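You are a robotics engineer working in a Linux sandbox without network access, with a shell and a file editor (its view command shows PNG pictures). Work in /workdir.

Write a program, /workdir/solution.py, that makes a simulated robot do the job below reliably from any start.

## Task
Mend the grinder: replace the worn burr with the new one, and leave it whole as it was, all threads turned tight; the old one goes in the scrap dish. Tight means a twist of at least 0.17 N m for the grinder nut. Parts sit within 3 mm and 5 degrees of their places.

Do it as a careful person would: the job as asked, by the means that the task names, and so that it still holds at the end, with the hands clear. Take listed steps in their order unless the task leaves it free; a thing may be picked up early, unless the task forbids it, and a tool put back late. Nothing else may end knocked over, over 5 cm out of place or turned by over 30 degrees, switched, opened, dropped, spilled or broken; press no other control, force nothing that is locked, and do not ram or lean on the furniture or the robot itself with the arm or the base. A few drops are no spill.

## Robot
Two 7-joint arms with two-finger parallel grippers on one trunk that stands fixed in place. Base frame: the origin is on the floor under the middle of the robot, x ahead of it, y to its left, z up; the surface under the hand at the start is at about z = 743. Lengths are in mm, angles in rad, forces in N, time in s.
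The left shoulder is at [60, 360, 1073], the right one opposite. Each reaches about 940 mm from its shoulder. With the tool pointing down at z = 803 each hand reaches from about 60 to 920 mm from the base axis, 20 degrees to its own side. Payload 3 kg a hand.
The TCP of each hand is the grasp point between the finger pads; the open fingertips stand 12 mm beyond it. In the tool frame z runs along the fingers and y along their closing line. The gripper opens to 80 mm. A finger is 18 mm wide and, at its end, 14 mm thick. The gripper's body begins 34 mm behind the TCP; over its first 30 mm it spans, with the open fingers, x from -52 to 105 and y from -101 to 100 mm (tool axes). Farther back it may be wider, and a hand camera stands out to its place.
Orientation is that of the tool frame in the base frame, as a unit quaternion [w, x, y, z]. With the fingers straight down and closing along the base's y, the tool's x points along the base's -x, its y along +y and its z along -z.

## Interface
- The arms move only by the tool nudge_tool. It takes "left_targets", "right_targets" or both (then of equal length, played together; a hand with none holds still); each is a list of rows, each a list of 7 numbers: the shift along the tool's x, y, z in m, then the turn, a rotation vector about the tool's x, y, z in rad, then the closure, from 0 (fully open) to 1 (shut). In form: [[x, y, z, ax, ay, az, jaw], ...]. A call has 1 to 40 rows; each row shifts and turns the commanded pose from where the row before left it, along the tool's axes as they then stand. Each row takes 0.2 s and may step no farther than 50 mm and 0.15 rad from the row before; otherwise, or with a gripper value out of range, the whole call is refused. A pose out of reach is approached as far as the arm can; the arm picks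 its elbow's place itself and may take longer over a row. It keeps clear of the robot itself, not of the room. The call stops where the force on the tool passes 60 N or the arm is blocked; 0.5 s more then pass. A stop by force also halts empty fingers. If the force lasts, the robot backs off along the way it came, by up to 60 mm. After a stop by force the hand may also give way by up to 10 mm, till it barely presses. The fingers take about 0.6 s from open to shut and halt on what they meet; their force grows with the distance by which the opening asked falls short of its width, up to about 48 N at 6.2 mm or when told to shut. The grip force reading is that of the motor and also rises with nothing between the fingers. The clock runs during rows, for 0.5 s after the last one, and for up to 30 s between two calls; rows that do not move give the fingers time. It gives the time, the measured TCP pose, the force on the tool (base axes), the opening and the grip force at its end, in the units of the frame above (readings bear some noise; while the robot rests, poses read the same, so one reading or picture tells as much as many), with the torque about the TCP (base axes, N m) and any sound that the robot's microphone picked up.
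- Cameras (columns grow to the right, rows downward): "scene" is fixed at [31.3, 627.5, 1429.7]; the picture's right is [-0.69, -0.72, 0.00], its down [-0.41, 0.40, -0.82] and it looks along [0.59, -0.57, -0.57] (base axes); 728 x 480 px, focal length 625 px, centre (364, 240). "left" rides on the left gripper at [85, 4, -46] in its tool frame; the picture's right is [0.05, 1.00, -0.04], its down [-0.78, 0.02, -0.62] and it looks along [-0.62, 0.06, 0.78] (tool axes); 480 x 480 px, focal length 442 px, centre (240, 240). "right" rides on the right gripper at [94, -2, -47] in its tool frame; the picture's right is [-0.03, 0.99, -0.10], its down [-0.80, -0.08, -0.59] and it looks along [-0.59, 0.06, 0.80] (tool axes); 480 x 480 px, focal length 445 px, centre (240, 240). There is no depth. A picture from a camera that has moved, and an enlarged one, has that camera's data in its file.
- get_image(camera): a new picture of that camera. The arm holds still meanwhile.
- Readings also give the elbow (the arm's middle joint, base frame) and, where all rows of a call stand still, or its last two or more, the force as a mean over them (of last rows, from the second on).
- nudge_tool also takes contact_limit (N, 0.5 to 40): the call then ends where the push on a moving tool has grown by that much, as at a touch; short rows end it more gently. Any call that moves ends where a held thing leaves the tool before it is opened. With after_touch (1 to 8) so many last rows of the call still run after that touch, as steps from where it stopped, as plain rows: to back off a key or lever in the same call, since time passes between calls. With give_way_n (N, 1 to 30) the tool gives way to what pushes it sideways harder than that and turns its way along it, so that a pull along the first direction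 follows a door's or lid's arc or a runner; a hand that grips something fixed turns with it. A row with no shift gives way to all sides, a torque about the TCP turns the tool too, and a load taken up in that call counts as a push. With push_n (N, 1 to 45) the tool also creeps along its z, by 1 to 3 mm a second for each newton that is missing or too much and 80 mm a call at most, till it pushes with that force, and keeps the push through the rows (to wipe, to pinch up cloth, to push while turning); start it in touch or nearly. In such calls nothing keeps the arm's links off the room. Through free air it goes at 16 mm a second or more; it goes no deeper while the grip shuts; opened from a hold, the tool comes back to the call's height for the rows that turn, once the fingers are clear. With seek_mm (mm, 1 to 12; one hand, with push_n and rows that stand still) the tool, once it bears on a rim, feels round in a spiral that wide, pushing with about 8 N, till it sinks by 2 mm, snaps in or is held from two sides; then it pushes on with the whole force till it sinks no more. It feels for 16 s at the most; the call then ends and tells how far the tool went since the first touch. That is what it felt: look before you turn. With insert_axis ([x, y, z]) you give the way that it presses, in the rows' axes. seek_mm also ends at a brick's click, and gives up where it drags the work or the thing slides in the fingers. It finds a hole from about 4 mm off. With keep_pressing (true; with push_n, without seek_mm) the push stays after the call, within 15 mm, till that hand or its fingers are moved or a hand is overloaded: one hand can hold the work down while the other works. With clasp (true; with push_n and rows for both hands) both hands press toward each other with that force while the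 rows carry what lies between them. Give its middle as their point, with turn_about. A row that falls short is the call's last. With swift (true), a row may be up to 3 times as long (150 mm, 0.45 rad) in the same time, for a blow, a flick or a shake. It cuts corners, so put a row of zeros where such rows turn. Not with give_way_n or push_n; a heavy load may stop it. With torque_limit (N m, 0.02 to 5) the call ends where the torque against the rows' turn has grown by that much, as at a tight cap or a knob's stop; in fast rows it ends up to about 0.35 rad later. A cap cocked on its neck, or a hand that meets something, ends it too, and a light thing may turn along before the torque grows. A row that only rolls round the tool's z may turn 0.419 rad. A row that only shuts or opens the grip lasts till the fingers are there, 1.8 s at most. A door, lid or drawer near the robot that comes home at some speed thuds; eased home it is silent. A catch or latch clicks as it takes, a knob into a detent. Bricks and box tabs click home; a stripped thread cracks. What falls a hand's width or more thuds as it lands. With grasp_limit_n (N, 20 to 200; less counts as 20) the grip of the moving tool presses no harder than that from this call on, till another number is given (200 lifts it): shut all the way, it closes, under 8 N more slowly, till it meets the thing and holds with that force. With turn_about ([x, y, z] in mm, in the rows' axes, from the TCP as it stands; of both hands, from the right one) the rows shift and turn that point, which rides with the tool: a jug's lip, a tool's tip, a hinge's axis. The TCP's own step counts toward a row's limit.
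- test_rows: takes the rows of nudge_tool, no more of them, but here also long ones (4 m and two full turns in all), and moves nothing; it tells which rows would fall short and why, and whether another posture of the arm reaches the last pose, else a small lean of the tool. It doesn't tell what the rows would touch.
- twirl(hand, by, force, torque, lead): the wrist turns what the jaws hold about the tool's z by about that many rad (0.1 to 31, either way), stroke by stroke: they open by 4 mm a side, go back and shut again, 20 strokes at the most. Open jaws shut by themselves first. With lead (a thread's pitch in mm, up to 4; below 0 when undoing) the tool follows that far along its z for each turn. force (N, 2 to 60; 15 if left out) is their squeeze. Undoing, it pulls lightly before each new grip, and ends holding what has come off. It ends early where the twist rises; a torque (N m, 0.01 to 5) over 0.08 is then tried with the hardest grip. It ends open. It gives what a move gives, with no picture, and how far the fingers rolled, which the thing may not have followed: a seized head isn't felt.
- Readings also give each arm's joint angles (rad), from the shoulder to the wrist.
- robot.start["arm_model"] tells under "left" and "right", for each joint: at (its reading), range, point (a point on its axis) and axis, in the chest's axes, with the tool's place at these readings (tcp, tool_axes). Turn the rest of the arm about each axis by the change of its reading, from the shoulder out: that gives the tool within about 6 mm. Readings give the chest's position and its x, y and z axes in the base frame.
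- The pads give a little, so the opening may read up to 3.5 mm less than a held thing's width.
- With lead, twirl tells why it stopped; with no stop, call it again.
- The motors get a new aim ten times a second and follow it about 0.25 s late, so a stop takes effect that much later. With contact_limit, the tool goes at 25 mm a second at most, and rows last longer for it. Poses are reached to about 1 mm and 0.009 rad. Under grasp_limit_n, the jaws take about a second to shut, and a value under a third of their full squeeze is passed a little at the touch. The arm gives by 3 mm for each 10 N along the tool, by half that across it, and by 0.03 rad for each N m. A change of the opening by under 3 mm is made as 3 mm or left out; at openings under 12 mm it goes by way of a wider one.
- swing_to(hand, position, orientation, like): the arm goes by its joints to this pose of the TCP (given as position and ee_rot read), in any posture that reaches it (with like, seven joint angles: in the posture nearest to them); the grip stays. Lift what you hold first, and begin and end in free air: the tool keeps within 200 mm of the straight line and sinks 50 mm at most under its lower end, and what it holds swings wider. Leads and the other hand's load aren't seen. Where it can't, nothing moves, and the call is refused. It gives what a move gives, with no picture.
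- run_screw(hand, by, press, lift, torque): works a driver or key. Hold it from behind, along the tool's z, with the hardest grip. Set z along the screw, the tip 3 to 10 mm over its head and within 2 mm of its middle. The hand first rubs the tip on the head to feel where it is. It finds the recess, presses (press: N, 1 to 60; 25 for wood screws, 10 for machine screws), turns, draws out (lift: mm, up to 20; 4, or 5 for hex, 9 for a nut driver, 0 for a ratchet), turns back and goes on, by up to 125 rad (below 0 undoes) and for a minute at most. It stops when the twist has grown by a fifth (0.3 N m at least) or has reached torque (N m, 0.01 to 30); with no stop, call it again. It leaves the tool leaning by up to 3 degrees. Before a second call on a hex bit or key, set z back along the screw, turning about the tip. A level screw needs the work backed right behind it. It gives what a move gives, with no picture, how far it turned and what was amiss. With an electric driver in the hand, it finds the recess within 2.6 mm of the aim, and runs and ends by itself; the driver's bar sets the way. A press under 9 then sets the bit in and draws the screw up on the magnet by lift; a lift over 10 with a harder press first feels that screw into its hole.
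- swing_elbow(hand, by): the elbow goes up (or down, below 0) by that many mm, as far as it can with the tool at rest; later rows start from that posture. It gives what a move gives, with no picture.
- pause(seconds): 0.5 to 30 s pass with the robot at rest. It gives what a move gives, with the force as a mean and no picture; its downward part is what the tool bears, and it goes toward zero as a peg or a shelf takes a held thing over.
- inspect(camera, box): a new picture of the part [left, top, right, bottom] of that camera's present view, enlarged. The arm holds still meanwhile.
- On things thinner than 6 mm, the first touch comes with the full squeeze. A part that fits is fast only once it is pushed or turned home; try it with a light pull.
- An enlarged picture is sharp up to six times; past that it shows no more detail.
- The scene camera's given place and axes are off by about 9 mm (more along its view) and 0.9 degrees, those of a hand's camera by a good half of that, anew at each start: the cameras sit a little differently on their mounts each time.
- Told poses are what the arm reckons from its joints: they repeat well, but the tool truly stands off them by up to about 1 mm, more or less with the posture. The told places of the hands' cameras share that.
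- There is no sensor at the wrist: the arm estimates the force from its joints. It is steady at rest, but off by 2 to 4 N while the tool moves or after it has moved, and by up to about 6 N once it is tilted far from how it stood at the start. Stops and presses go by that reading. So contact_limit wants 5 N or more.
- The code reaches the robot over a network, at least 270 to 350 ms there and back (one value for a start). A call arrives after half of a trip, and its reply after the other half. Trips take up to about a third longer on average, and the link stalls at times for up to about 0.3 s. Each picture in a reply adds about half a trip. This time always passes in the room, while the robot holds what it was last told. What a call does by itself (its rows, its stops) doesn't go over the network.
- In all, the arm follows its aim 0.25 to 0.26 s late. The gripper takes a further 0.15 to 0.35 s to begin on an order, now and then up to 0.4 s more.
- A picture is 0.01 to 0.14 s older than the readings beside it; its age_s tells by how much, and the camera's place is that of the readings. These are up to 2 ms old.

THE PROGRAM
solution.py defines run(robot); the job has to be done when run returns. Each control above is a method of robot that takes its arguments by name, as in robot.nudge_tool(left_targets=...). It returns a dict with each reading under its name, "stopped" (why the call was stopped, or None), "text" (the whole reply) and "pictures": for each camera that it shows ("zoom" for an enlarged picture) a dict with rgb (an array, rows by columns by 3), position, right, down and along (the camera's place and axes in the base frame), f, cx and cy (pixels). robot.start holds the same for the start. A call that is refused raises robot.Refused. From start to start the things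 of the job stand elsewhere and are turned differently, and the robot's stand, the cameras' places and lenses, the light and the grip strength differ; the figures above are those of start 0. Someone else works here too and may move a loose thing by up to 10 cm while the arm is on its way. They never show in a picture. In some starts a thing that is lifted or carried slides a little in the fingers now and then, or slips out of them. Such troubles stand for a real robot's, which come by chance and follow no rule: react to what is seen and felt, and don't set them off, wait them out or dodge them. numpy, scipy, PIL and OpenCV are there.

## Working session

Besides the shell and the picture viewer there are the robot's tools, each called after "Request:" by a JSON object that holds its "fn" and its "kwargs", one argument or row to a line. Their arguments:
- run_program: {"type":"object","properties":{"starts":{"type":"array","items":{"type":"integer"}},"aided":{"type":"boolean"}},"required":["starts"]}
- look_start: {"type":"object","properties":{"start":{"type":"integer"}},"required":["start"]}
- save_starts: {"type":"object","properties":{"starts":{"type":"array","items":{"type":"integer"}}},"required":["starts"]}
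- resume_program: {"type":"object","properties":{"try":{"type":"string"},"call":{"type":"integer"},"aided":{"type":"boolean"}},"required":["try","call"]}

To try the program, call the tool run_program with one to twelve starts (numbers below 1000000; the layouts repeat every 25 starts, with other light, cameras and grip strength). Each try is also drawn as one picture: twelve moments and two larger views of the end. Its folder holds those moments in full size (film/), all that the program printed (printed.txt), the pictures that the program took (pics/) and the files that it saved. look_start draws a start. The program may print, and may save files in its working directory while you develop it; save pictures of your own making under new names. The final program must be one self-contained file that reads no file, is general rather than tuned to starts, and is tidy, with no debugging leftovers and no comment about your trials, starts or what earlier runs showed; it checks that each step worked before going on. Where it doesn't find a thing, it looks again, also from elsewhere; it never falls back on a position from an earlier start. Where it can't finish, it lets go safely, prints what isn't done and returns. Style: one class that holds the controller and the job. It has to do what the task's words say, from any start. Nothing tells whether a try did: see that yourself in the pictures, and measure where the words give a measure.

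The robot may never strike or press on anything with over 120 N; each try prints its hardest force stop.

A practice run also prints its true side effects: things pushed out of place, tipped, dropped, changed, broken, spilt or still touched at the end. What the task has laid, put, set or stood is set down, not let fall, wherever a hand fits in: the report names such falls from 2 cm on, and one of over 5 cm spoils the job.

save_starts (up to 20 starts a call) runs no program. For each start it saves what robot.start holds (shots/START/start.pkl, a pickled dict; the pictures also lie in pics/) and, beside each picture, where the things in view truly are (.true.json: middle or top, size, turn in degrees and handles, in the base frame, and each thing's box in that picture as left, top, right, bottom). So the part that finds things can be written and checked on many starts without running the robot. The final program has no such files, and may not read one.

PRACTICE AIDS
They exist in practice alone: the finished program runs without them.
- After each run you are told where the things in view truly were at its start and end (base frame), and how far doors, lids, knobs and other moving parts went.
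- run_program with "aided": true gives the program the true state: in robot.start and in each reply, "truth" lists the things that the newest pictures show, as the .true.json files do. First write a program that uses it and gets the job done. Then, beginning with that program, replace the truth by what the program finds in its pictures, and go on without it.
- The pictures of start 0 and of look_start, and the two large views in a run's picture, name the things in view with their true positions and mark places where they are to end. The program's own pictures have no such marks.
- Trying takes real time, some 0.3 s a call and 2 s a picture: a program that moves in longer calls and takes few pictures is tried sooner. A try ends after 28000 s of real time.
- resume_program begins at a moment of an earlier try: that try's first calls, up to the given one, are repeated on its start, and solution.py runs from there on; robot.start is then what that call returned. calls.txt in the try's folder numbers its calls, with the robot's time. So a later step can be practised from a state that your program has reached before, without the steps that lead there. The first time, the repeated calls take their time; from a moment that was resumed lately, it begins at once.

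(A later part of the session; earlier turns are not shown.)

```bash
cd /workdir && cat src/80_job.py src/99_run.py; cat dev/x_drop.py
```

```text
    # ---------------------------------------------------------------- the job

    def take_off(self, name):
        """Take a part off the shaft."""
        part = self.things[name]
        if name == 'nut':
            self.unscrew()
        elif not self.pick(name, SHAFT_DIPS[part.kind]):
            raise LookupError(f'the hand does not get at the {name}')
        self.lift_off()

    def take_up(self, name):
        """Take a loose part so that it can be set down as nearly upright as may be. Tells whether the hand fitted."""
        part = self.things[name]
        dips = ALL_DIPS[ALL_DIPS > (0 if name == 'barrel' else 30 * DEG)]

        def cost(grasp):
            lean = np.arctan2(part.axis @ compass(grasp[3]), part.axis[2])
            return min(self.rest_cost(part.kind, lean + dip - grasp[4]) for dip in dips)

        return self.pick(name, ALL_DIPS, cost)

    def make_room(self, name):
        """Move a loose neighbour away from a part."""
        middle = self.middle(self.things[name])
        gaps = {other: np.linalg.norm(self.middle(part) - middle)
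                for other, part in self.things.items() if other != name and not self.on_shaft(part)}
        for other in sorted(gaps, key=gaps.get):
            if gaps[other] < 130 and self.find(other) and self.take_up(other):
                return self.put_aside()

    def take(self, name):
        if self.on_shaft(self.things[name]):
            self.take_off(name)
        elif not self.take_up(name):
            self.make_room(name)
            raise LookupError(f'the hand did not get at the {name}')

    def put_aside(self):
        self.set_down(self.free_spots())
        self.stop_steadying()

    def lay_aside(self, name):
        part = self.find(name)
        if not self.on_shaft(part) and self.upright(part) and name not in self.dropped:
            return True
        self.take(name)
        self.put_aside()
        return False

    def scrap(self, name):
        """Where the hold that takes the part off the shaft cannot lay it flat in the dish, it goes by the table."""
        self.find_dish('scrap dish')
        part = self.find(name)
        dish = self.dishes['scrap dish']
        if self.depth_in(dish, self.middle(part)) > 20 and name not in self.dropped:
            return True
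        spots = [(0, dish.middle)]
        if self.on_shaft(part):
            self.take_off(name)
            spots += [(8, spot) for _, spot in self.free_spots()[:3]]
        elif not (self.upright(part) and self.pick(name, [90 * DEG])):
            self.take(name)
        self.set_down(spots)
        return False

    def put_on(self, name):
        if name in self.things and not self.on_shaft(self.things[name]):
            self.find_stack()
        part = self.find(name)
        if self.seated(part) and (name != 'nut' or self.tight):
            return True
        ready = self.upright(part) and not self.on_shaft(part)
        if ready and name == 'nut':
            self.steady()
        dips = BURR_DIPS if part.kind == 'burr' else SHAFT_DIPS[part.kind]
        if not ready or not self.pick(name, dips):
            self.stop_steadying()
            self.take(name)
            self.put_aside()
        elif name == 'nut':
            self.screw_on()
            self.stop_steadying()
        else:
            self.slide_on()
        return False

    def recover(self):
        """After a miss: put down what is held, and draw both hands back."""
        if self.held:
            if self.on_shaft(self.carried(self.here())):
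                self.lift_off()
            self.set_down(self.free_spots())
        else:
            self.grip(max(self.state['right_opening'] + 12, 40))
            if self.here()[2] < self.table + 200:
                back = backed(self.here(), 45)
                with suppress(LookupError):
                    self.creep(back, shifted(back, UP * max(0, self.table + 160 - back[2])), limit=20)
        self.stop_steadying()

    def persist(self, step, name):
        """Repeat a step till looking shows that it is done."""
        self.misses, self.refusals, missed = 0, 0, False
        for _ in range(14):
            try:
                if missed:
                    self.recover()
                missed = False
                if step(name):
                    return
            except (LookupError, self.robot.Refused) as miss:
                print(f'Trying again: {miss}.')
                self.misses, missed = self.misses + 1, True
        raise RuntimeError('it did not work in several tries')

    def prepare(self, name):
        """Find everything, the spare part too, before anything is taken apart."""
        self.go(LEFT_REST, hand='left')
        self.get_bearings()
        self.find_dish('scrap dish')
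        self.lost[name] = self.find_dish('spares dish').middle
        self.hunt(name)
        return True

    def withdraw(self):
        """Let go of whatever is held, and take both hands clear of the work."""
        work = self.things['foot'].base if 'foot' in self.things else np.r_[WORKPLACE, self.table]
        for _ in range(4):
            try:
                self.recover()
                self.look_at(work, 480)
                return
            except (LookupError, self.robot.Refused) as miss:
                print(f'While drawing back: {miss}.')

    def mend(self):
        steps = [(self.prepare, 'new burr'), (self.lay_aside, 'nut'), (self.lay_aside, 'head'),
                 (self.lay_aside, 'barrel'), (self.scrap, 'worn burr'), (self.put_on, 'new burr'),
                 (self.put_on, 'barrel'), (self.put_on, 'head'), (self.put_on, 'nut'), (self.scrap, 'worn burr')]
        try:
            while steps:
                self.persist(*steps[0])
                del steps[0]
            print('The grinder is mended.')
        except Exception as trouble:
            left = ', '.join(f"{step.__name__.replace('_', ' ')} the {name}" for step, name in steps)
            print(f'Giving up: {trouble}. Not done: {left}.')
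        self.withdraw()


def run(robot):
    GrinderMender(robot).mend()

def RESUME(m):
    f = m.robot.T['grinder foot']['centre']; key = min(FEET, key=lambda k: np.hypot(FEET[k][0] - f[0], FEET[k][1] - f[1]))
    plan = list(PLAN.get(key, [])); count = {}; nudge = m.nudge
    def dropping(h, rows, **o):
        who = [f.name for f in traceback.extract_stack()]
        if m.held and h == 'right' and 'travel' in who and len(rows) > 6:
            n = m.held.name; count[n] = count.get(n, 0) + 1
            for p in plan:
                if p[:2] == (n, count[n]):
                    k = int(p[2] * (len(rows) - 4)); jaw = 1 - (m.width(m.held.kind) + 7) / 80; m.log('DROP', n)
                    m.robot.nudge_tool(right_targets=rows[:k] + [r[:6] + [jaw] for r in rows[k:k + 4]])
                    for r in rows[:k + 4]:
                        at, axes = m.aim[h]; m.aim[h] = (at + 1000 * axes @ r[:3], axes @ rotation(r[3:6]))
                    return nudge(h, [[0.] * 6 + [1.]])
        return nudge(h, rows, **o)
    m.nudge = dropping; m.mend()
FEET = {0: [401.0, 61.0], 1: [500.0, -80.0], 2: [584.0, -170.0], 3: [531.0, -129.0], 4: [585.0, -84.0], 5: [433.0, 46.0], 6: [764.0, -15.0], 7: [477.0, 57.0], 8: [435.0, -60.0], 9: [658.0, -89.0], 10: [501.0, 32.0], 11: [514.0, -139.0], 12: [513.0, 28.0], 13: [347.0, -161.0], 14: [713.0, -97.0], 15: [579.0, 74.0], 16: [714.0, -8.0], 17: [554.0, -223.0], 18: [505.0, -95.0], 19: [533.0, -114.0], 20: [587.0, -62.0], 21: [598.0, -31.0], 22: [560.0, 25.0], 23: [458.0, -43.0], 24: [534.0, -74.0]}
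PLAN = {24: [('nut', 2, .3), ('nut', 1, .5)], 20: [('head', 1, .3)], 21: [('barrel', 1, .4)], 22: [('nut', 1, .2), ('worn burr', 1, .3)], 16: [('new burr', 1, .4)], 13: [('head', 2, .6), ('barrel', 2, .3)], 11: [('nut', 1, .1), ('head', 1, .1)], 4: [('worn burr', 1, .2), ('new burr', 1, .8)], 7: [('barrel', 1, .2)], 17: [('nut', 2, .8), ('head', 2, .8)], 18: [('barrel', 2, .6)], 19: [('new burr', 1, .5), ('nut', 2, .6)]}
```

```bash
cd /workdir && cat src/00_head.py src/10_init.py src/20_motion.py
```

```text
"""Mend the grinder: take it apart, swap the worn burr for the new one, and put it together again.

The right hand looks and handles the parts; the left one steadies the grinder while the nut is turned.
Lengths are in mm. A pose of a hand is [x, y, z, heading, dip]: its closing line is always level,
the heading is the compass direction of its camera side, and the dip is how steeply its fingers point down.
"""
from contextlib import suppress
from copy import copy
from operator import itemgetter
from types import SimpleNamespace

import cv2
import numpy as np
from scipy import ndimage
from scipy.spatial.transform import Rotation

DEG = np.pi / 180
UP = np.array([0., 0., 1.])
RATING = itemgetter(0)
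SIDE = {'left': -1, 'right': 1}
ROW_TIME = 0.2
FULL_OPENING = 80
UPPER_ARM_LENGTH, FOREARM_LENGTH, FOREARM_KINK, WRIST_OFFSET, HAND_LENGTH = 327, 393, 12 * DEG, 88, 207
ROUGH_TABLE_HEIGHT = 741
LEFT_REST = np.array([420, 420, 1130, -np.pi, np.pi / 2])

# All parts are round. Their sections at nominal size: radius, height, and whether the corner shows as a line.
SECTIONS = {
    'foot': [(0, 0, 0), (33, 0, 1), (33, 18.8, 1), (30.8, 21, 1), (12, 21, 0), (6, 40, 0), (3.1, 42, 0),
             (3.1, 159.7, 1), (2, 160.8, 1), (0, 160.8, 0)],
    'burr': [(13.7, 0, 1), (17.8, 0, 0), (19.5, 1.6, 1), (19.5, 17.2, 1), (17.8, 18.8, 0), (13.7, 18.8, 1)],
    'barrel': [(21, 0, 1), (28.4, 0, 1), (29.8, 1.3, 0), (29.8, 28, 0), (29.4, 32, 0), (28.3, 37, 0),
               (25.1, 50, 0), (24.6, 56, 0), (24.8, 59, 0), (28.9, 73, 0), (29.6, 78, 0), (29.8, 83, 0),
               (29.9, 93.1, 1), (27.9, 95.3, 1), (17, 95.3, 1), (15.3, 93.7, 1), (15.3, 20, 0), (21, 20, 0)],
    'head': [(7.3, 0, 1), (13.4, 0, 1), (14.9, 1.5, 0), (14.9, 7, 0), (26.1, 7, 1), (28.8, 11.8, 0),
             (28.8, 27.5, 0), (27.8, 31.4, 0), (26.7, 34.5, 0), (21.5, 39.7, 0), (17, 41.2, 0), (12, 42.2, 0),
             (3.9, 42.3, 1), (3.9, 7, 0)],
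    'nut': [(0, 10, 0), (3.9, 10, 0), (3.9, 0, 1), (11.8, 0, 1), (11.8, 12.5, 1), (8.8, 15.3, 1), (0, 15.3, 0)],
}
# Height of each part's underside in the whole grinder, and of the grasp point over that underside.
SEAT = {'foot': 0, 'burr': 21, 'barrel': 21, 'head': 109, 'nut': 151.8}
GRASP = {'burr': 13, 'barrel': 55, 'head': 24, 'nut': 15}
# A standing barrel is carried by the straight stretch over its waist, in which the pads do not wedge.
BARREL_COLLAR = 80
# How much room is left beneath a travelling hand, and beneath a carried part, which may slide in the fingers.
HEADROOM = {'hand': 28, 'burr': 28, 'barrel': 52, 'head': 30, 'nut': 28}
# How loosely each part sits in the grinder along the three axes, compared with the others.
PLAY = {'foot': (0, 0, 0), 'burr': (1, 1, 1), 'barrel': (1, 1, 1), 'head': (1, 1, 1), 'nut': (1, 1, 4)}
# The dips at which the hand fits beside or over the shaft, and those for work on the table.
SHAFT_DIPS = {'burr': [22 * DEG], 'barrel': [10 * DEG, 22 * DEG, 34 * DEG], 'head': [90 * DEG], 'nut': [90 * DEG]}
BURR_DIPS = np.array([26, 32, 38, 44, 50]) * DEG
ALL_DIPS = np.array([6, 12, 17, 22, 27, 32, 38, 46, 60, 75, 90, 100, 110, 120]) * DEG
# Bounds on how much redder than the table a part is, as the logarithm of red over green.
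REDNESS = {'barrel': (0.1, 0.55), 'head': (0.1, 0.55), 'worn burr': (0.04, 0.55), 'new burr': (-0.17, 0.15),
           'nut': (-0.17, 0.18)}
# The share of its outline that has to lie on edges for a part to count as seen.
SEEN = 0.48
# One stroke of the wrist on the nut, how far the thread leads it in one, and how deep it sits before the thread.
STROKE, LEAD, NUT_CHAMFER = 1.4, 0.24, 3
# Twists on the nut in N m: the one that counts as tight, and the one of the last stroke.
TIGHT, LAST_TWIST = 0.3, 0.45
BACK_OFF = 75
SURVEY = [(700, -330), (430, -330), (430, 40), (700, 40)]
WORKPLACE = np.array([620, -30])
WIDER_SURVEY = [(560, 180), (560, -150), (560, -620)]
DISH_FLOOR, DISH_RIM = 4, 12

# The map of the room, seen from above: x runs down its rows and y along its columns.
CELL = 2
MAP_CORNER = np.array([100, -1000])
MAP = np.stack(np.mgrid[:550, :800], -1) * CELL + MAP_CORNER


def rotation(vector):
    return Rotation.from_rotvec(vector).as_matrix()


def unit(vectors):
    return vectors / np.maximum(np.linalg.norm(vectors, axis=-1, keepdims=True), 1e-9)


def compass(angle):
    return np.stack([np.cos(angle), np.sin(angle), np.zeros_like(angle)], -1)


def frame_around(axis):
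    """Three square axes, as columns, of which the last is the given one."""
    side = unit(np.cross(np.eye(3)[np.argmin(np.abs(axis))], axis))
    return np.stack([side, np.cross(axis, side), axis], 1)


def tool_axes(heading, dip):
    c, s = np.cos(heading), np.sin(heading)
    return np.array([[c * np.sin(dip), s, c * np.cos(dip)],
                     [s * np.sin(dip), -c, s * np.cos(dip)],
                     [np.cos(dip), 0., -np.sin(dip)]])


def pose(point, heading, dip=90 * DEG):
    return np.array([*point, heading, dip], float)


def shifted(hand_pose, shift):
    return hand_pose + np.r_[shift, 0, 0]


def backed(hand_pose, distance=BACK_OFF):
    return shifted(hand_pose, -distance * tool_axes(*hand_pose[3:])[:, 2])


def box(low, high, spacing):
    """Points all over the faces of a box."""
    points = np.stack(np.meshgrid(*[np.linspace(a, b, int((b - a) / spacing) + 2) for a, b in zip(low, high)]), -1)
    return points[((points == low) | (points == high)).any(-1)]


FINGER = np.r_[box((-9, 0, -10), (9, 14, 12), 4), box((-10, 6, -34), (10, 24, -14), 6)]
PALM = np.r_[box((-16, -101, -65), (16, 101, -35), 7), box((-28, -101, -125), (28, 101, -70), 10),
             box((-52, -17, -90), (-28, 17, -50), 7), box((25, -6, -112), (95, 6, -85), 10),
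             box((-13, -13, -13), (13, 13, 13), 7) @ rotation([0, 34 * DEG, 0]) + (103, 0, -69),
             box((-48, -70, -170), (70, 70, -125), 12), box((-50, -50, -290), (50, 50, -175), 12),
             box((0, -120, -260), (130, 120, -160), 14)]
# The wrist and the forearm, from the joint between them, whose axis is y.
WRIST = box((-42, -50, -48), (60, 44, 44), 24)
FOREARM = box((-45, -45, -260), (45, 125, 45), 24)


def hand_points(hand_pose, opening):
    finger = FINGER + (0, opening / 2, 0)
    return hand_pose[:3] + np.r_[finger, finger * (1, -1, 1), PALM] @ tool_axes(*hand_pose[3:]).T


def cells(points):
    index = np.clip((points[..., :2] - MAP_CORNER) / CELL + 0.5, 0, np.array(MAP.shape[:2]) - 1).astype(int)
    return index[..., 0], index[..., 1]


def square(radius, step):
    return np.mgrid[-radius:radius + 1:step, -radius:radius + 1:step, :1].reshape(3, -1).T.astype(float)


def inset(mask):
    """How far each cell of the map lies inside a mask."""
    return CELL * np.minimum(cv2.distanceTransform(mask.astype(np.uint8), cv2.DIST_L2, 5), sum(mask.shape))


def main_patch(mask, middle):
    """The patch of a mask that fills most of the map around a point."""
    patches, count = ndimage.label(mask)
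    nearness = np.exp(-((MAP - middle[:2]) ** 2).sum(2) / 180 ** 2)
    return patches == 1 + np.bincount(patches.ravel(), nearness.ravel())[1:].argmax() if count else mask


def bounding_line(within, around):
    """From how far along some direction the cells within and around a patch lie: the length and the place of
    the longest straight border across that direction which has nearly all of the patch before it."""
    lengths, places = np.histogram(around, np.percentile(within, 94) + np.arange(0, 240, 6))
    return lengths.max(), places[lengths.argmax()] + 3


def lathe(section):
    """What is needed to draw a round part: rings at its corners, slices of its walls, and its depth field."""
    section = np.array(section, float)
    corners = section[:, :2]
    walls = np.roll(corners, -1, 0) - corners
    normals = unit(walls[:, ::-1] * [1, -1])
    rings, slices = [], []
    for i, (radius, height, sharp) in enumerate(section):
        for angle in np.linspace(0, 2 * np.pi, int(np.ceil(2.5 * radius)), endpoint=False):
            rings.append([radius, height, angle, sharp, *normals[i - 1], *normals[i]])
        count = int(np.ceil(np.linalg.norm(walls[i]) / 2))
        slices += [[*(corners[i] + walls[i] * (k + 0.5) / count), *normals[i]] for k in range(count)]
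    rings, slices = np.array(rings), np.array(slices)
    skin = np.concatenate([compass(np.linspace(0, 2 * np.pi, int(3.5 * radius) + 2)) * radius + UP * height
                           for radius, height in slices[:, :2]])
    solid = np.zeros((int(4 * corners[:, 1].max()) + 80, 400), np.uint8)
    for side in (1, -1):
        cv2.fillPoly(solid, [np.round((corners * [side, 1] + [50, 10]) * 64).astype(np.int32)], 1, shift=4)
    field = (cv2.distanceTransform(1 - solid, cv2.DIST_L2, 5) - cv2.distanceTransform(solid, cv2.DIST_L2, 5)) / 4
    return SimpleNamespace(rings=rings, slices=slices, skin=skin, field=field[:, 200:],
                           radius=corners[:, 0].max(), height=corners[:, 1].max())


SHAPES = {kind: lathe(section) for kind, section in SECTIONS.items()}


class GrinderMender:
    """The controller and the job. LookupError means that a step missed and is worth another try;
    RuntimeError means that the job cannot go on."""

    def __init__(self, robot):
        self.robot = robot
        self.state = robot.start
        self.opening = {hand: min(FULL_OPENING, self.state[hand + '_opening']) for hand in ('left', 'right')}
        self.aim = {hand: self.measured(hand) for hand in self.opening}
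        picture = robot.start['pictures']['right']
        at, axes = self.measured('right')
        self.mount = (axes.T @ (picture['position'] - at),
                      axes.T @ np.array([picture['right'], picture['down'], picture['along']]).T)
        self.eye_at, self.eye_axes = self.mount
        self.scale = self.sharpness = 1.
        self.table = ROUGH_TABLE_HEIGHT
        self.table_tint = np.zeros(2)
        self.top = np.ones(MAP.shape[:2], bool)
        self.ground = np.zeros(MAP.shape[:2], np.float32)
        self.things, self.dishes = {}, {}
        self.lost, self.dropped = {}, set()
        self.held = None
        self.steadying = None
        self.tight = False
        self.misses = self.refusals = 0
        self.dice = np.random.default_rng(0)

    # ---------------------------------------------------------------- moving the hands

    def measured(self, hand):
        w, x, y, z = self.state[hand + '_ee_rot']
        return np.array(self.state[hand + '_position'], float), Rotation.from_quat([x, y, z, w]).as_matrix()

    def from_shoulder(self, hand, point):
        """The compass direction and level distance of a point from a hand's shoulder."""
        offset = np.asarray(point)[..., :2] - self.robot.start['arm_model'][hand]['point'][0][:2]
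        return np.arctan2(offset[..., 1], offset[..., 0]), np.linalg.norm(offset, axis=-1)

    def here(self, hand='right'):
        """The pose that a hand was last sent to; the heading counts how far the wrist is wound."""
        at, axes = self.aim[hand]
        joints = self.state[hand + '_joint angles']
        wound = self.from_shoulder(hand, at)[0] + SIDE[hand] * (np.pi - joints[6] - 0.8 * joints[4])
        heading = np.arctan2(axes[0, 1], -axes[1, 1])
        heading += 2 * np.pi * np.round((wound - heading) / (2 * np.pi))
        return pose(at, heading, np.arctan2(-axes[2, 2], axes[2, 0]))

    def jaw(self, hand):
        return float(1 - self.opening[hand] / FULL_OPENING)

    def rows(self, hand, path, step, turn):
        """Rows that lead a hand through the poses of a path, rounded as the robot takes them."""
        (at, axes), last, rows = self.aim[hand], self.here(hand), []
        for goal in path:
            change = goal - last
            count = int(np.ceil(max(np.linalg.norm(change[:3]) / step, np.hypot(*change[3:]) / turn, 1)))
            for between in np.linspace(last, goal, count + 1)[1:]:
                shift = np.round(axes.T @ (between[:3] - at), 1)
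                spin = Rotation.from_matrix(axes.T @ tool_axes(*between[3:])).as_rotvec()
                spin = np.round(spin / max(1, np.linalg.norm(spin) / (1.1 * turn)), 4)
                rows.append([*(shift / 1000).tolist(), *spin.tolist(), self.jaw(hand)])
                at, axes = at + axes @ shift, axes @ rotation(spin)
            last = goal
        return rows

    def nudge(self, hand, rows, **options):
        """Play rows and keep track of where they aim. Tells whether the hand was stopped."""
        self.state = self.robot.nudge_tool(**{hand + '_targets': rows}, **options)
        self.opening[hand] = FULL_OPENING * (1 - rows[-1][6])
        at, axes = self.aim[hand]
        for row in rows:
            at, axes = at + 1000 * axes @ row[:3], axes @ rotation(row[3:6])
        stopped = self.state['stopped']
        short = not stopped and 'out of reach' in self.state['text']
        self.aim[hand] = (at, axes)
        if stopped or short:
            self.aim = {each: self.measured(each) for each in self.aim}
        if self.held and hand == 'right':
            self.check_hold()
        if short and np.linalg.norm(self.aim[hand][0] - at) + 100 * np.abs(self.aim[hand][1] - axes).max() > 4:
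            raise LookupError(f'the {hand} arm fell short')
        if 'leant on' in self.state['text']:
            raise LookupError('an arm brushed against something')
        return bool(stopped)

    def go(self, *path, hand='right', speed=200, **options):
        """Move through free air."""
        rows = self.rows(hand, path, speed * ROW_TIME, 0.13)
        for first in range(0, len(rows), 40):
            if self.nudge(hand, rows[first:first + 40], **options):
                raise LookupError(f"the {hand} arm was stopped: {self.state['stopped']}")
        (at, axes), (true_at, true_axes) = self.aim[hand], self.measured(hand)
        share = 0.4 if np.linalg.norm(true_at - at) < 1.5 else 1
        self.aim[hand] = (at + share * (true_at - at),
                          axes @ rotation(share * Rotation.from_matrix(axes.T @ true_axes).as_rotvec()))

    def creep(self, *path, hand='right', limit=9, speed=19):
        """Move slowly till something is felt. Gives the distance that is left."""
        rows = self.rows(hand, path, speed * ROW_TIME, 0.05)
        for first in range(0, len(rows), 40):
            if self.nudge(hand, rows[first:first + 40], contact_limit=limit):
                break
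        return np.linalg.norm(self.measured(hand)[0] - path[-1][:3])

    def grip(self, opening, hand='right', **options):
        self.opening[hand] = min(opening, FULL_OPENING)
        self.nudge(hand, [[0.] * 6 + [self.jaw(hand)]], **options)
        return self.state[hand + '_opening']

    def in_reach(self, path, hand='right'):
        try:
            reply = self.robot.test_rows(**{hand + '_targets': self.rows(hand, path, 1000, 0.45)})
        except self.robot.Refused:
            return False
        return 'fall short' not in reply['text']
```

```bash
cd /workdir && cat src/40_room.py; cat dev/arm3.py; cat dev/off.py; cat dev/build.sh
```

```text
    # ---------------------------------------------------------------- the map of the room

    def unfold(self, view, image, height=0):
        """An image laid on the map at a height over the table, and the cells that it shows past the fingers."""
        pixels, shown, _ = self.project(view, np.dstack([MAP, np.full(MAP.shape[:2], self.table + height)]))
        gap = view.opening / 2 - 13
        tips = self.project(view, view.at + np.array([[20, -gap, 18], [20, gap, 18]]) @ view.axes.T)[0]
        shown &= (pixels[..., 1] < tips[:, 1].min()) | ((pixels[..., 0] > tips[0, 0]) & (pixels[..., 0] < tips[1, 0]))
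        return cv2.remap(image, pixels.astype(np.float32), None, cv2.INTER_LINEAR), shown

    def bare_table(self, views, middle):
        """The stretch without edges around a point, and the edges that border it."""
        seen, rough = np.zeros((2, *MAP.shape[:2]), bool)
        for view in views:
            gaps, shown = self.unfold(view, view.gaps.min(0))
            seen |= shown
            rough |= shown & (gaps < 3)
        patches = ndimage.label(rough)[0]
        rough &= np.bincount(patches.ravel())[patches] * CELL ** 2 > 400
        bare = inset(~main_patch(inset(seen & ~rough) > 12, middle)) < 15
        return bare, rough & (inset(~bare) < 4)

    def map_table(self, views, middle):
        """The table is the rectangle round the bare stretch; the leaflets lean on the wall at its far side."""
        bare, border = self.bare_table(views, middle)
        ahead, leftward = (compass((np.arange(-55, 55.1, 0.5) + turn) * DEG)[:, :2] for turn in (0, 90))
        within, around = MAP[bare][::20], MAP[border]
        far, near, left = (np.array([bounding_line(within @ way, around @ way) for way in ways]).T
                           for ways in (ahead, -ahead, leftward))
        best = np.argmax(far[0] + 2 * near[0] + left[0])
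        beyond, past_leaflet = (MAP @ ahead[way] - far[1, way] for way in (best, far[0].argmax()))
        sideways = MAP @ leftward[best]
        self.top = ((beyond < 5) & (beyond > np.percentile(beyond[bare], 0.5) - 6)
                    & (sideways < sideways[bare].max() + 4) & (sideways > sideways[bare].min() - 100))
        self.ground = np.clip(1.5 * np.maximum(beyond, past_leaflet * ~bare), 0, 290).astype(np.float32)
        self.table_tint = np.median(np.concatenate(
            [tint[shown & bare] for tint, shown in (self.unfold(view, view.tint) for view in views)]), 0)

    def spot_dishes(self, views):
        """Note the dishes in the views: the scrap dish is red, the other one green. Names those that show whole."""
        whole = []
        seen, red, green = np.zeros((3, *MAP.shape[:2]), bool)
        for view in views:
            tint, shown = self.unfold(view, view.tint - self.table_tint.astype(np.float32), DISH_RIM)
            seen |= shown
            red |= shown & (tint[..., 0] > 0.3) & (tint[..., 1] < 0.45 * tint[..., 0])
            green |= shown & (tint[..., 0] < -0.08) & (tint[..., 1] - tint[..., 0] > 0.25)
        for name, colour in (('scrap dish', red), ('spares dish', green)):
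            depth = inset(ndimage.binary_fill_holes(inset(~(colour & (inset(~self.top) < 12))) < 3))
            if depth.max() < 18:
                continue
            patches = ndimage.label(depth > 9)[0]
            patch = inset(patches != patches.flat[depth.argmax()]) < 7
            middle, sides, angle = cv2.minAreaRect(MAP[patch].astype(np.float32))
            if inset(seen)[patch].min() > 4 and 80 < min(sides) and max(sides) < 125:
                whole.append(name)
            if name in whole or name not in self.dishes:
                self.dishes[name] = SimpleNamespace(middle=np.array([*middle, self.table]),
                                                    half=np.array(sides) / 2, angle=angle * DEG)
        return whole

    def skin(self, part):
        return part.base + self.scale * part.shape.skin @ frame_around(part.axis).T

    @staticmethod
    def depth_in(dish, points):
        """How far inside a dish's outline points lie."""
        sides = compass(dish.angle + np.array([0, 90 * DEG]))[:, :2]
        return (dish.half - np.abs((points[..., :2] - dish.middle[:2]) @ sides.T)).min(-1)

    def floor_under(self, point):
        return self.table + DISH_FLOOR * any(self.depth_in(dish, point) > 0 for dish in self.dishes.values())

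    def heights(self, margin, without=(), hand='right'):
        """How high things stand over the table on each cell of the map, widened by a margin."""
        heights = self.ground.copy()
        for dish in self.dishes.values():
            depth = self.depth_in(dish, MAP)
            heights[depth > 0] = DISH_RIM
            heights[depth > 6] = DISH_FLOOR
        clouds = [self.skin(part) for name, part in self.things.items() if name not in without]
        if self.steadying is not None and hand == 'right':
            clouds.append(hand_points(self.steadying, FULL_OPENING))
        for points in clouds:
            np.maximum.at(heights, cells(points), points[:, 2] - self.table)
        return cv2.dilate(heights, cv2.getStructuringElement(cv2.MORPH_ELLIPSE, (2 * (margin // CELL) + 1,) * 2))

    def clearance(self, points, heights):
        return (points[:, 2] - self.table - heights[cells(points)]).min()

    def arm_points(self, hand_pose):
        """Points of the right wrist and forearm, with the elbow up and swung to either side."""
        shoulder = np.add(self.state['chest position'], self.robot.start['arm_model']['right']['point'][0])
        along, behind, clouds = tool_axes(*hand_pose[3:])[:, 2], backed(hand_pose, HAND_LENGTH)[:3], []
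        for swing in (-30 * DEG, 0, 30 * DEG):
            wrist = behind
            for _ in range(3):
                stretch, ahead = np.linalg.norm(wrist - shoulder), unit(wrist - shoulder)
                cosine = (stretch ** 2 + FOREARM_LENGTH ** 2 - UPPER_ARM_LENGTH ** 2) / (2 * stretch * FOREARM_LENGTH)
                elbow_axis = rotation(ahead * swing) @ unit(np.cross(UP, ahead))
                forearm = rotation(elbow_axis * (np.arccos(min(cosine, 1)) + FOREARM_KINK)) @ ahead
                joint = unit(np.cross(forearm, along))
                wrist = behind - WRIST_OFFSET * np.cross(along, joint)
            clouds += [wrist + points @ [np.cross(way, joint), joint, way]
                       for points, way in ((WRIST, along), (FOREARM, forearm))]
        return np.concatenate(clouds)

    def arm_room(self, hand_pose, heights):
        """The clearance of the right wrist and forearm at a pose, and as the hand backs off from it."""
        return self.clearance(np.r_[self.arm_points(hand_pose), self.arm_points(backed(hand_pose))], heights)

    def envelope(self, hand_pose, hand):
        """Points of a hand and what goes with it, lowered by the room that they are given."""
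        if hand == 'left':
            return hand_points(hand_pose, FULL_OPENING) - UP * HEADROOM['hand']
        load = self.held
        points = np.r_[hand_points(hand_pose, load.width if load else FULL_OPENING), self.arm_points(hand_pose)]
        points -= UP * HEADROOM['hand']
        return np.r_[points, self.skin(self.carried(hand_pose))[::5] - UP * HEADROOM[load.kind]] if load else points

    def route(self, stops, hand):
        """Poses, a row apart, that lead through the stops and over whatever stands in the way."""
        heights = self.heights(16, hand=hand)
        path = [self.here(hand)]
        for stop in stops:
            change = stop - path[-1]
            count = np.ceil(max(np.linalg.norm(change[:3]) / 10, np.hypot(*change[3:]) / 0.05, 1))
            path += list(np.linspace(path[-1], stop, int(count) + 1)[1:])
        path = np.array(path)
        needed = path[:, 2] + [max(0, -self.clearance(self.envelope(between, hand), heights)) for between in path]
        places = np.arange(len(path))
        lifted = path.copy()
        lifted[:, 2] = (needed - 16 * np.abs(places - places[:, None])).max(1)
        path = np.r_[path[:1], lifted, path[-1:]]
        change = np.diff(path, axis=0)
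        times = np.r_[0, np.cumsum(np.maximum(np.linalg.norm(change[:, :3], axis=1) / (130 if self.held else 190),
                                              np.hypot(change[:, 3], change[:, 4]) / 0.62) + 1e-6)]
        moments = np.linspace(0, times[-1], int(times[-1] / ROW_TIME) + 2)[1:]
        return np.stack([np.interp(moments, times, column) for column in path.T], 1)

    def follow(self, path, hand):
        """Go along a route: briskly at first, and by feel from where it leads down among the things."""
        lows = np.array([self.envelope(each, hand)[:, 2].min() for each in (self.here(hand), *path)]) - self.table
        first = np.argmax(np.r_[(np.diff(lows) < -2) & (lows[1:] < 140), True])
        self.go(*path[:first], hand=hand)
        self.go(*path[first:], hand=hand, speed=25, contact_limit=15)

    def travel(self, goal, hand='right', then=()):
        """Go to a pose in free air, provided that the poses to be taken from there are in reach too;
        a wrist that is bent backward needs some travel to spare."""
        start = self.here(hand)
        bearing, distance = self.from_shoulder(hand, goal)
        easy = np.r_[(goal[:3] - compass(bearing) * (distance - 500))[:2], max(start[2], goal[2])]
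        then = [*then, *(each + (0, 0, 0, 0, 7 * DEG) for each in then[:1] if each[4] > 95 * DEG)]
        for stops in ([goal], [pose(easy, *start[3:]), pose(easy, *goal[3:]), goal]):
            path = self.route(stops, hand)
            if self.in_reach([*path[::len(path) // 24 + 2], goal, *then], hand):
                self.follow(path, hand)
                return True
        return False

    def headings(self, point, dip, step=15):
        """The headings in which the right arm can hold its hand at a point without winding itself up."""
        low, high = (np.interp(dip, [46 * DEG, 90 * DEG], ends) for ends in ([30, 90], [325, 350]))
        return self.from_shoulder('right', point)[0] + np.arange(low, high + 1, step) * DEG

    def strain(self, hand_pose, hand='right'):
        """How awkward a pose is for the arm: wound up, stretched or cramped."""
        bearing, _ = self.from_shoulder(hand, hand_pose)
        wound = SIDE[hand] * (hand_pose[3] - bearing) / DEG - np.interp(hand_pose[4] / DEG, [35, 90], [60, 180])
        wrist = backed(hand_pose, HAND_LENGTH)
        stretch = np.hypot(self.from_shoulder(hand, wrist)[1], wrist[2] - self.state['chest position'][2])
        return abs(wound) / 60 + max(0, (stretch - 710) / 45) ** 2 + max(0, (400 - stretch) / 45) ** 2

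from off import *
for run in sorted(glob.glob('/workdir/runs/03[45]_*')):
    st=pickle.load(open(run+'/state.pkl','rb')); m=S.GrinderMender(types.SimpleNamespace(start=st['start']))
    L=open(run+'/log.txt').read().split('\n'); out=[run[-2:]]
    def at(step): 
        n=[int(l.split()[0][1:]) for l in L if l.endswith('== '+step)][0]; vars(m).update(pickle.loads(pickle.dumps(st['saves'][n])))
    def show(o):
        o=sorted(o,key=S.RATING); return f"n={len(o):3d} "+(f"c={o[0][0]:4.1f} w={(o[0][1][3]-m.from_shoulder('right',o[0][1])[0])/S.DEG:3.0f} d={o[0][1][4]/S.DEG:3.0f}" if o else ' '*18)
    at('scrap worn burr'); g=sorted(m.grasps('worn burr',S.SHAFT_DIPS['burr']),key=S.RATING); out+=['worn',show(g)]
    p=m.things.pop('worn burr'); ax=S.tool_axes(*g[0][1][3:]); m.aim['right']=(g[0][1][:3]+S.UP*160,ax)
    m.held=types.SimpleNamespace(name='worn burr',kind='burr',width=37,base=(p.base-g[0][1][:3])@ax,axis=S.UP@ax)
    m.here=lambda hand='right':g[0][1]
    out+=['| dish',show(m.releases([(0,m.dishes['scrap dish'].middle)]))]; m.held=None
    at('put_on new burr'); t=time.time(); out+=['| new',show((c+4*q[4],q) for c,q in m.grasps('new burr',S.BURR_DIPS)),f'{time.time()-t:.1f}s']
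    at('put_on barrel'); out+=['| barrel',show(m.grasps('barrel',S.SHAFT_DIPS['barrel']))]
    print(*out)
"""offline helpers: load the sections as a module, replay logged pictures"""
import sys,glob,pickle,types,time,cv2,numpy as np
sys.path.insert(0,'/workdir/dev')
from show import sheet
S=types.ModuleType('S'); src=''.join(open(f).read() for f in sorted(glob.glob('/workdir/src/[0-8]*.py'))); open('/tmp/S.py','w').write(src); exec(compile(src,'/tmp/S.py','exec'),S.__dict__)
np.set_printoptions(suppress=True,linewidth=200,precision=2)
NAMES={'foot':'grinder foot','barrel':'grinder barrel','head':'grinder head','nut':'grinder nut','burr':'worn burr'}
def pic(e):
    p=dict(e['pic']); p['rgb']=cv2.imdecode(p['rgb'],1)[...,::-1]; return p
def mender(d,s=None):
    st=dict(d['start'])
    if 'pictures' not in st: st['pictures']=pickle.load(open(f'/workdir/shots/{s}/start.pkl','rb'))['pictures']
    return S.GrinderMender(types.SimpleNamespace(start=st))
def view(m,e):
    p=pic(e); v=m.digest(p); v.im=np.ascontiguousarray(p['rgb'][...,::-1]); return v
def draw(m,v,parts,size=400,crop=True):
    P,n,_=m.outline(v,parts); uv,ins,_=m.project(v,P)
    if not ins.any(): return cv2.resize(v.im,(size,size))
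    uv,n=uv[ins],n[ins]; g=m.nearest_edges(v,uv,n,1.5)[1]
    c=(uv.max(0)+uv.min(0))/2; z=size/(np.ptp(uv,axis=0).max()+30)
    if not crop: c=np.array([240,240]); z=size/480
    im=cv2.warpAffine(v.im,np.array([[z,0,size/2-z*c[0]],[0,z,size/2-z*c[1]]]),(size,size),flags=cv2.INTER_CUBIC)
    for p,k in zip(uv,g): cv2.circle(im,tuple(np.round((p-c)*z+size/2).astype(int)),1,(0,255,0) if k else (0,0,255),-1)
    return im
def calibrated(s):
    d=pickle.load(open(f'/workdir/data/a{s}.pkl','rb')); L=d['log']; f=L[4]['truth']['grinder foot']
    m=mender(d,s); V=[view(m,e) for e in L]
    P=[m.part(n,np.r_[f['centre'][:2],m.table+S.SEAT[n]]) for n in ('foot','barrel','head','nut')]; W=[]
    for v in V[:11]:
        sc,e=m.sweep(v,P,S.square(40,2))
        if sc>0.5: v.error=e; W.append(v)
    m.fit(W,P,[16,14,12,10,8,6,5,4,3,3,2,2,2],shift=(15,15,10),play=(.5,.5,.3),calibrate=True)
    return m,V,L,P
import json,os
def folder(run): return run if os.path.isdir(run) else f'/workdir/runs/{run}'
def pictures(run):
    """call number -> picture file"""
    d=folder(run); calls=[int(l.split()[0]) for l in open(d+'/calls.txt') if 'get_image' in l]
    files=sorted((f for f in glob.glob(d+'/pics/*_right.png') if '000_' not in f),key=lambda f:int(os.path.basename(f).split('_')[0]))
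    return dict(sorted(zip(calls[::-1],files[::-1])))
def load(f):
    p={k:np.array(v) if isinstance(v,list) else v for k,v in json.load(open(f[:-4]+'.json')).items()}; p['rgb']=cv2.imread(f)[...,::-1]; return p
def restore(run,call):
    """the mender as it was at the last snapshot before a call, and a function giving views by call number"""
    d=pickle.load(open(folder(run)+'/state.pkl','rb')); m=S.GrinderMender(types.SimpleNamespace(start=d['start']))
    ks=[k for k in d['saves'] if k<=call]
    if ks: vars(m).update(d['saves'][max(ks)])
    P=pictures(run)
    def V(n):
        p=load(P[n]); v=m.digest(p); v.im=np.ascontiguousarray(p['rgb'][...,::-1]); return v
    return m,V
#!/bin/sh
cd /workdir
if [ "$1" = final ]; then cat src/[0-9]*.py > solution.py; else cat src/[0-8]*.py dev/tail.py $1 > solution.py; fi
python -m py_compile solution.py && wc -l solution.py
```

```bash
cd /workdir && cat dev/tail.py; cat dev/lg.py; python dev/lg.py runs/039_start21 | sed -n 1,70p | cut -c1-170
```

```text
# ======================================================================= development hooks
import pickle, time, traceback, sys
from copy import deepcopy
TRUE = {'foot': 'grinder foot', 'barrel': 'grinder barrel', 'head': 'grinder head', 'nut': 'grinder nut', 'worn burr': 'worn burr', 'new burr': 'burr'}
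np.set_printoptions(suppress=True, linewidth=250, precision=1, floatmode='fixed')
class Spy:
    def __init__(s, robot): s._r = robot; s.start = robot.start; s.Refused = robot.Refused; s.n = 0; s.m = None; s.T = {}; s.t = 0; s.take(robot.start)
    def take(s, r):
        s.t = r.get('time_s', s.t)
        for t in r.get('truth') or []:
            o = s.T.get(t['name']); s.T[t['name']] = t
            if s.m and o and 'centre' in t and 'leaf' not in t['name'] and (np.abs(np.subtract(o['centre'], t['centre'])).max() > 1.5 or abs(o['tilt'] - t['tilt']) > 2):
                s.m.log('    TRUE', t['name'], t['centre'], 'tilt', t['tilt'], 'yaw', t['yaw'])
    def __getattr__(s, name):
        def call(**kw):
            r = getattr(s._r, name)(**kw); s.n += 1; s.take(r); return r
        return call
class Dev(GrinderMender):
    def __init__(s, robot):
        s.f = open('log.txt', 'w'); spy = Spy(robot); super().__init__(spy); spy.m = s; s.saves = {}
    def log(s, *a): print(f'#{s.robot.n} {s.robot.t:.0f}s', *a, file=s.f, flush=True)
    def nudge(s, h, rows, **o):
        who = [f.name for f in traceback.extract_stack()[-5:-1] if f.name != 'wrap']
        try: return super().nudge(h, rows, **o)
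        finally:
            r = s.state; p = s.measured(h)[0]
            extra = [l[:150] for l in r['text'].split('\n') if not l.startswith(('left_', 'right_', 'time_s', 'chest')) and l != r['stopped'] and 'joints allow' not in l and 'stops so far' not in l]
            s.log('      .', '>'.join(who[-2:]), h[0], len(rows), p - UP * s.table, (s.here(h)[3:] / DEG).round().astype(int), 'e', p - s.aim[h][0], 'F', np.array(r[h + '_ft_force']), 'Tz', r[h + '_ft_torque'][2], 'op', r[h + '_opening'], 'J', np.array(r[h + '_joint angles']), 'STOP ' + r['stopped'][:90] if r['stopped'] else '', *extra)
    def err(s, name):
        t = s.robot.T.get(TRUE[name]); p = s.things.get(name)
        if p is None: return f'{name}: none'
        return f"{name} {s.middle(p)} tilt {np.degrees(np.arccos(np.clip(p.axis[2],-1,1))):.0f}" + (f" err {s.middle(p) - t['centre']} truetilt {t['tilt']}" if t else '')
    def agreement(s, *a):
        r = super().agreement(*a); s.last = max(getattr(s, 'last', 0), r); return r
    def spot(s, view, parts, *a, **k):
        s.last = 0; ok = super().spot(view, parts, *a, **k)
        s.log('    spot', ok, round(s.last, 2), ' | '.join(s.err(n) for n, p in s.things.items() if any(p is q for q in (parts[0], parts[-1])))); return ok
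    def turn_down(s, *a):
        r = super().turn_down(*a); T = s.robot.T
        s.log('    twist', r, 'left', s.state['left_ft_force'][2], *[T[n]['yaw'] for n in ('grinder nut', 'grinder foot') if n in T]); return r
    def in_reach(s, path, hand='right'):
        ok = super().in_reach(path, hand)
        if not ok: s.log('    not in reach', hand, path[-1][:3], path[-1][3:] / DEG)
        return ok
    def snapshot(s):
        s.saves[s.robot.n] = deepcopy({k: v for k, v in vars(s).items() if k not in ('robot', 'f', 'saves', 'state') and not callable(v)})
def hook(name):
    fn = getattr(GrinderMender, name)
    def wrap(s, *a, **k):
        label = [x for x in a if isinstance(x, str)]
        if name in ('prepare', 'lay_aside', 'scrap', 'put_on'): s.snapshot(); s.log('==', name, *label)
        try: r = fn(s, *a, **k)
        except Exception as e: s.log('  !!', name, *label, repr(e), '' if type(e) in (LookupError, RuntimeError) else traceback.format_exc()); raise
        s.log('  ', name, *label, '->', s.err(label[0]) if name in ('find', 'confirm') else r if isinstance(r, (bool, list)) else ''); return r
    wrap.__name__ = name; setattr(Dev, name, wrap)
for _n in 'prepare lay_aside scrap put_on tighten calibrate find confirm hunt pick set_down slide_on steady unscrew screw_on recover spot_dishes find_stack make_room'.split(): hook(_n)
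def run(robot):
    m = Dev(robot); t0 = time.time()
    try:
        if 'RESUME' in globals(): RESUME(m)
        else: m.mend()
    except Exception: m.log(traceback.format_exc()); print(traceback.format_exc()[-600:])
    finally:
        m.log('END scale', m.scale, 'table', m.table, 'eye', m.eye_at - m.mount[0], 'real', time.time() - t0); m.snapshot()
        pickle.dump(dict(saves=m.saves, start=robot.start), open('state.pkl', 'wb'))
import sys,re
# lg.py run [from to] [-v]: log digest
a=[x for x in sys.argv[1:] if x[0]!='-']; lo,hi=(int(a[1]),int(a[2])) if len(a)>1 else (0,1e9)
for l in open(f'/workdir/runs/{a[0]}/log.txt'):
    m=re.match(r'#(\d+)',l)
    if m and not lo<=int(m[1])<=hi: continue
    if ' . ' in l and '-v' not in sys.argv and 'STOP' not in l and 'heard' not in l: continue
    if 'spot_dishes' in l: continue
    l=re.sub(r'(?<=\d)\.0\b','',re.sub(r'\[ +','[',re.sub(r' +',' ',l.rstrip())))
    if '-j' not in sys.argv: l=re.sub(r' J \[.*?\]','',l)
    print(l.replace('stopped in ','').replace('the force on the tool changed by as much as was asked','force').replace('grinder ','').replace(' (right hand)','')[:210])Traceback (most recent call last):
  File "/workdir/dev/lg.py", line 4, in <module>
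    for l in open(f'/workdir/runs/{a[0]}/log.txt'):
             ~~~~^^^^^^^^^^^^^^^^^^^^^^^^^^^^^^^^^
FileNotFoundError: [Errno 2] No such file or directory: '/workdir/runs/runs/039_start21/log.txt'
```

```bash
cd /workdir && python dev/lg.py 039_start21 | grep -n "DROP" ; python dev/lg.py 039_start21 | awk '/DROP/{f=1} f' | head -60 | cut -c1-170
```

```text
50:#131 350s DROP barrel
#131 350s DROP barrel
#132 354s TRUE barrel [767, -96, 782] tilt 87 yaw -73
#132 354s TRUE scrap dish [711, -98, 751] tilt 0 yaw -50
#133 356s !! set_down LookupError('the barrel slipped out of the fingers')
#133 356s !! lay_aside barrel LookupError('the barrel slipped out of the fingers')
#134 358s recover ->
#134 358s == lay_aside barrel
#137 362s spot True 0.57 foot [598.9 -32.2 829.4] tilt 0 err [0.9 -0.2 0.4] truetilt 0 | worn burr [598.7 -32.1 777.4] tilt 0 err [0.7 -0.1 0.4] truetilt 0
#137 362s find_stack ->
#146 377s confirm barrel -> barrel [767 -96 782.6] tilt 87 err [0 -0 0.6] truetilt 87
#146 377s hunt barrel ->
#146 377s find barrel -> barrel [767 -96 782.6] tilt 87 err [0 -0 0.6] truetilt 87
#150 388s spot True 0.76 barrel [767 -95.8 782.6] tilt 87 err [-0 0.2 0.6] truetilt 87
#152 390s spot True 0.71 barrel [766.9 -95.7 782.6] tilt 87 err [-0.1 0.3 0.6] truetilt 87
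#154 396s pick barrel -> True
#156 402s TRUE barrel [777, -153, 843] tilt 87 yaw -80
#157 405s TRUE barrel [791, -220, 831] tilt 87 yaw -89
#158 409s TRUE barrel [791, -220, 778] tilt 87 yaw -89
#159 411s TRUE barrel [789, -219, 777] tilt 90 yaw -89
#160 413s TRUE barrel [789, -211, 777] tilt 90 yaw -89
#160 413s set_down ->
#160 413s lay_aside barrel -> False
#160 413s == lay_aside barrel
#166 421s confirm barrel -> barrel [789 -211.4 776.6] tilt 90 err [-0 -0.4 -0.4] truetilt 90
#166 421s find barrel -> barrel [789 -211.4 776.6] tilt 90 err [-0 -0.4 -0.4] truetilt 90
#170 433s spot True 0.69 barrel [788.9 -211.2 776.6] tilt 90 err [-0.1 -0.2 -0.4] truetilt 90
#172 435s spot True 0.68 barrel [789.1 -211.1 776.6] tilt 90 err [0.1 -0.1 -0.4] truetilt 90
#173 439s TRUE barrel [789, -216, 776] tilt 90 yaw -89
#174 441s TRUE barrel [790, -211, 776] tilt 90 yaw -88
#174 441s pick barrel -> True
#176 446s TRUE barrel [791, -220, 828] tilt 90 yaw -88
#177 450s TRUE barrel [791, -220, 776] tilt 90 yaw -89
#179 454s set_down ->
#179 454s lay_aside barrel -> False
#179 454s == lay_aside barrel
#185 462s confirm barrel -> barrel [791.6 -220.5 776] tilt 90 err [0.6 0.5 -0] truetilt 90
#185 462s find barrel -> barrel [791.6 -220.5 776] tilt 90 err [0.6 0.5 -0] truetilt 90
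#189 474s spot True 0.81 barrel [792.2 -220.5 776] tilt 90 err [1.2 0.5 -0] truetilt 90
#191 475s spot True 0.77 barrel [792.6 -220.7 776] tilt 90 err [1.6 0.3 -0] truetilt 90
#193 481s pick barrel -> True
#195 486s TRUE barrel [788, -220, 829] tilt 90 yaw -89
#196 490s TRUE barrel [789, -220, 776] tilt 90 yaw -89
#198 494s set_down ->
#198 494s lay_aside barrel -> False
#198 494s == lay_aside barrel
#204 502s confirm barrel -> barrel [789 -220 776.1] tilt 90 err [-0 0 0.1] truetilt 90
#204 502s find barrel -> barrel [789 -220 776.1] tilt 90 err [-0 0 0.1] truetilt 90
#208 513s spot True 0.83 barrel [789.8 -219.9 776.1] tilt 90 err [0.8 0.1 0.1] truetilt 90
#210 515s spot True 0.79 barrel [790 -219.9 776.1] tilt 90 err [1 0.1 0.1] truetilt 90
#212 521s pick barrel -> True
#214 526s TRUE barrel [788, -219, 829] tilt 90 yaw -89
#215 530s TRUE barrel [788, -220, 776] tilt 90 yaw -89
#215 530s . creep>dropping r 15 [823.6 -219.7 29.4] [181 110] e [0 0 0] F [-0.8 1.9 0.6] Tz 0.06 op 60.6 STOP row 15: force; the
#217 534s set_down ->
#217 534s lay_aside barrel -> False
#217 534s == lay_aside barrel
#223 542s confirm barrel -> barrel [788.6 -220 775.7] tilt 90 err [0.6 0 -0.3] truetilt 90
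#223 542s find barrel -> barrel [788.6 -220 775.7] tilt 90 err [0.6 0 -0.3] truetilt 90
#227 552s spot True 0.77 barrel [788.9 -220.1 775.7] tilt 90 err [0.9 -0.1 -0.3] truetilt 90
#229 554s spot True 0.79 barrel [788.7 -220 775.7] tilt 90 err [0.7 -0 -0.3] truetilt 90
```

```bash
cd /workdir && python dev/lg.py 039_start16 | grep -v "spot " | awk '/not in reach/{n++; if(n<=2||0)print; next} {if(n>2)print "   ...",n,"not in reach"; n=0; print}' | awk '/not in reach/{c=4} c-->0' | head -70 | cut -c1-160
```

```text
#30 47s not in reach right [764.3 122.5 998.2] [95.7 60]
#31 47s not in reach right [764.3 122.5 998.2] [95.7 60]
   ... 48 not in reach
#93 114s confirm new burr -> new burr [503.9 39.2 750.3] tilt 1 err [-0.1 0.2 0.3] truetilt 0
#93 114s hunt new burr ->
#93 114s prepare new burr -> True
#97 119s not in reach right [730.9 -99.2 1011.4] [88.2 40]
#109 157s steady ->
#110 157s not in reach right [714.3 -8.2 898.4] [260.5 90]
#139 285s TRUE nut [717, -8, 898] tilt 0 yaw -101
#140 286s TRUE nut [716, -9, 902] tilt 0 yaw -101
#140 286s unscrew ->
#193 425s not in reach right [764.6 122.8 998.2] [95.7 60]
#194 425s not in reach right [764.6 122.8 998.2] [95.7 60]
   ... 48 not in reach
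#246 459s find worn burr -> worn burr [716.3 -10.6 766.1] tilt 0 err [0.3 -0.6 0.1] truetilt 0
#253 480s pick worn burr -> True
#254 484s TRUE worn burr [717, -10, 926] tilt 0 yaw -100
#262 509s not in reach right [764.8 122.4 998.2] [95.7 60]
#263 509s not in reach right [764.8 122.4 998.2] [95.7 60]
   ... 48 not in reach
#316 545s find worn burr -> worn burr [580.1 -308.1 746.1] tilt 0 err [0.1 -0.1 0.1] truetilt 0
#323 559s pick worn burr -> True
#325 564s TRUE worn burr [703, 25, 927] tilt 15 yaw -104
#331 581s not in reach right [764.8 122.5 998.2] [95.7 60]
#332 581s not in reach right [764.8 122.5 998.2] [95.7 60]
   ... 48 not in reach
#385 613s find worn burr -> worn burr [743.7 133.6 750.1] tilt 0 err [-0.3 -0.4 0.1] truetilt 0
#385 613s scrap worn burr -> True
#385 613s == put_on new burr
#582 1057s not in reach right [765.1 122.6 998.2] [95.7 60]
#583 1057s not in reach right [765.1 122.6 998.2] [95.7 60]
   ... 48 not in reach
#636 1093s find worn burr -> worn burr [743.5 133.5 750.1] tilt 0 err [-0.5 -0.5 0.1] truetilt 0
#636 1093s scrap worn burr -> True
#638 1098s recover ->
```

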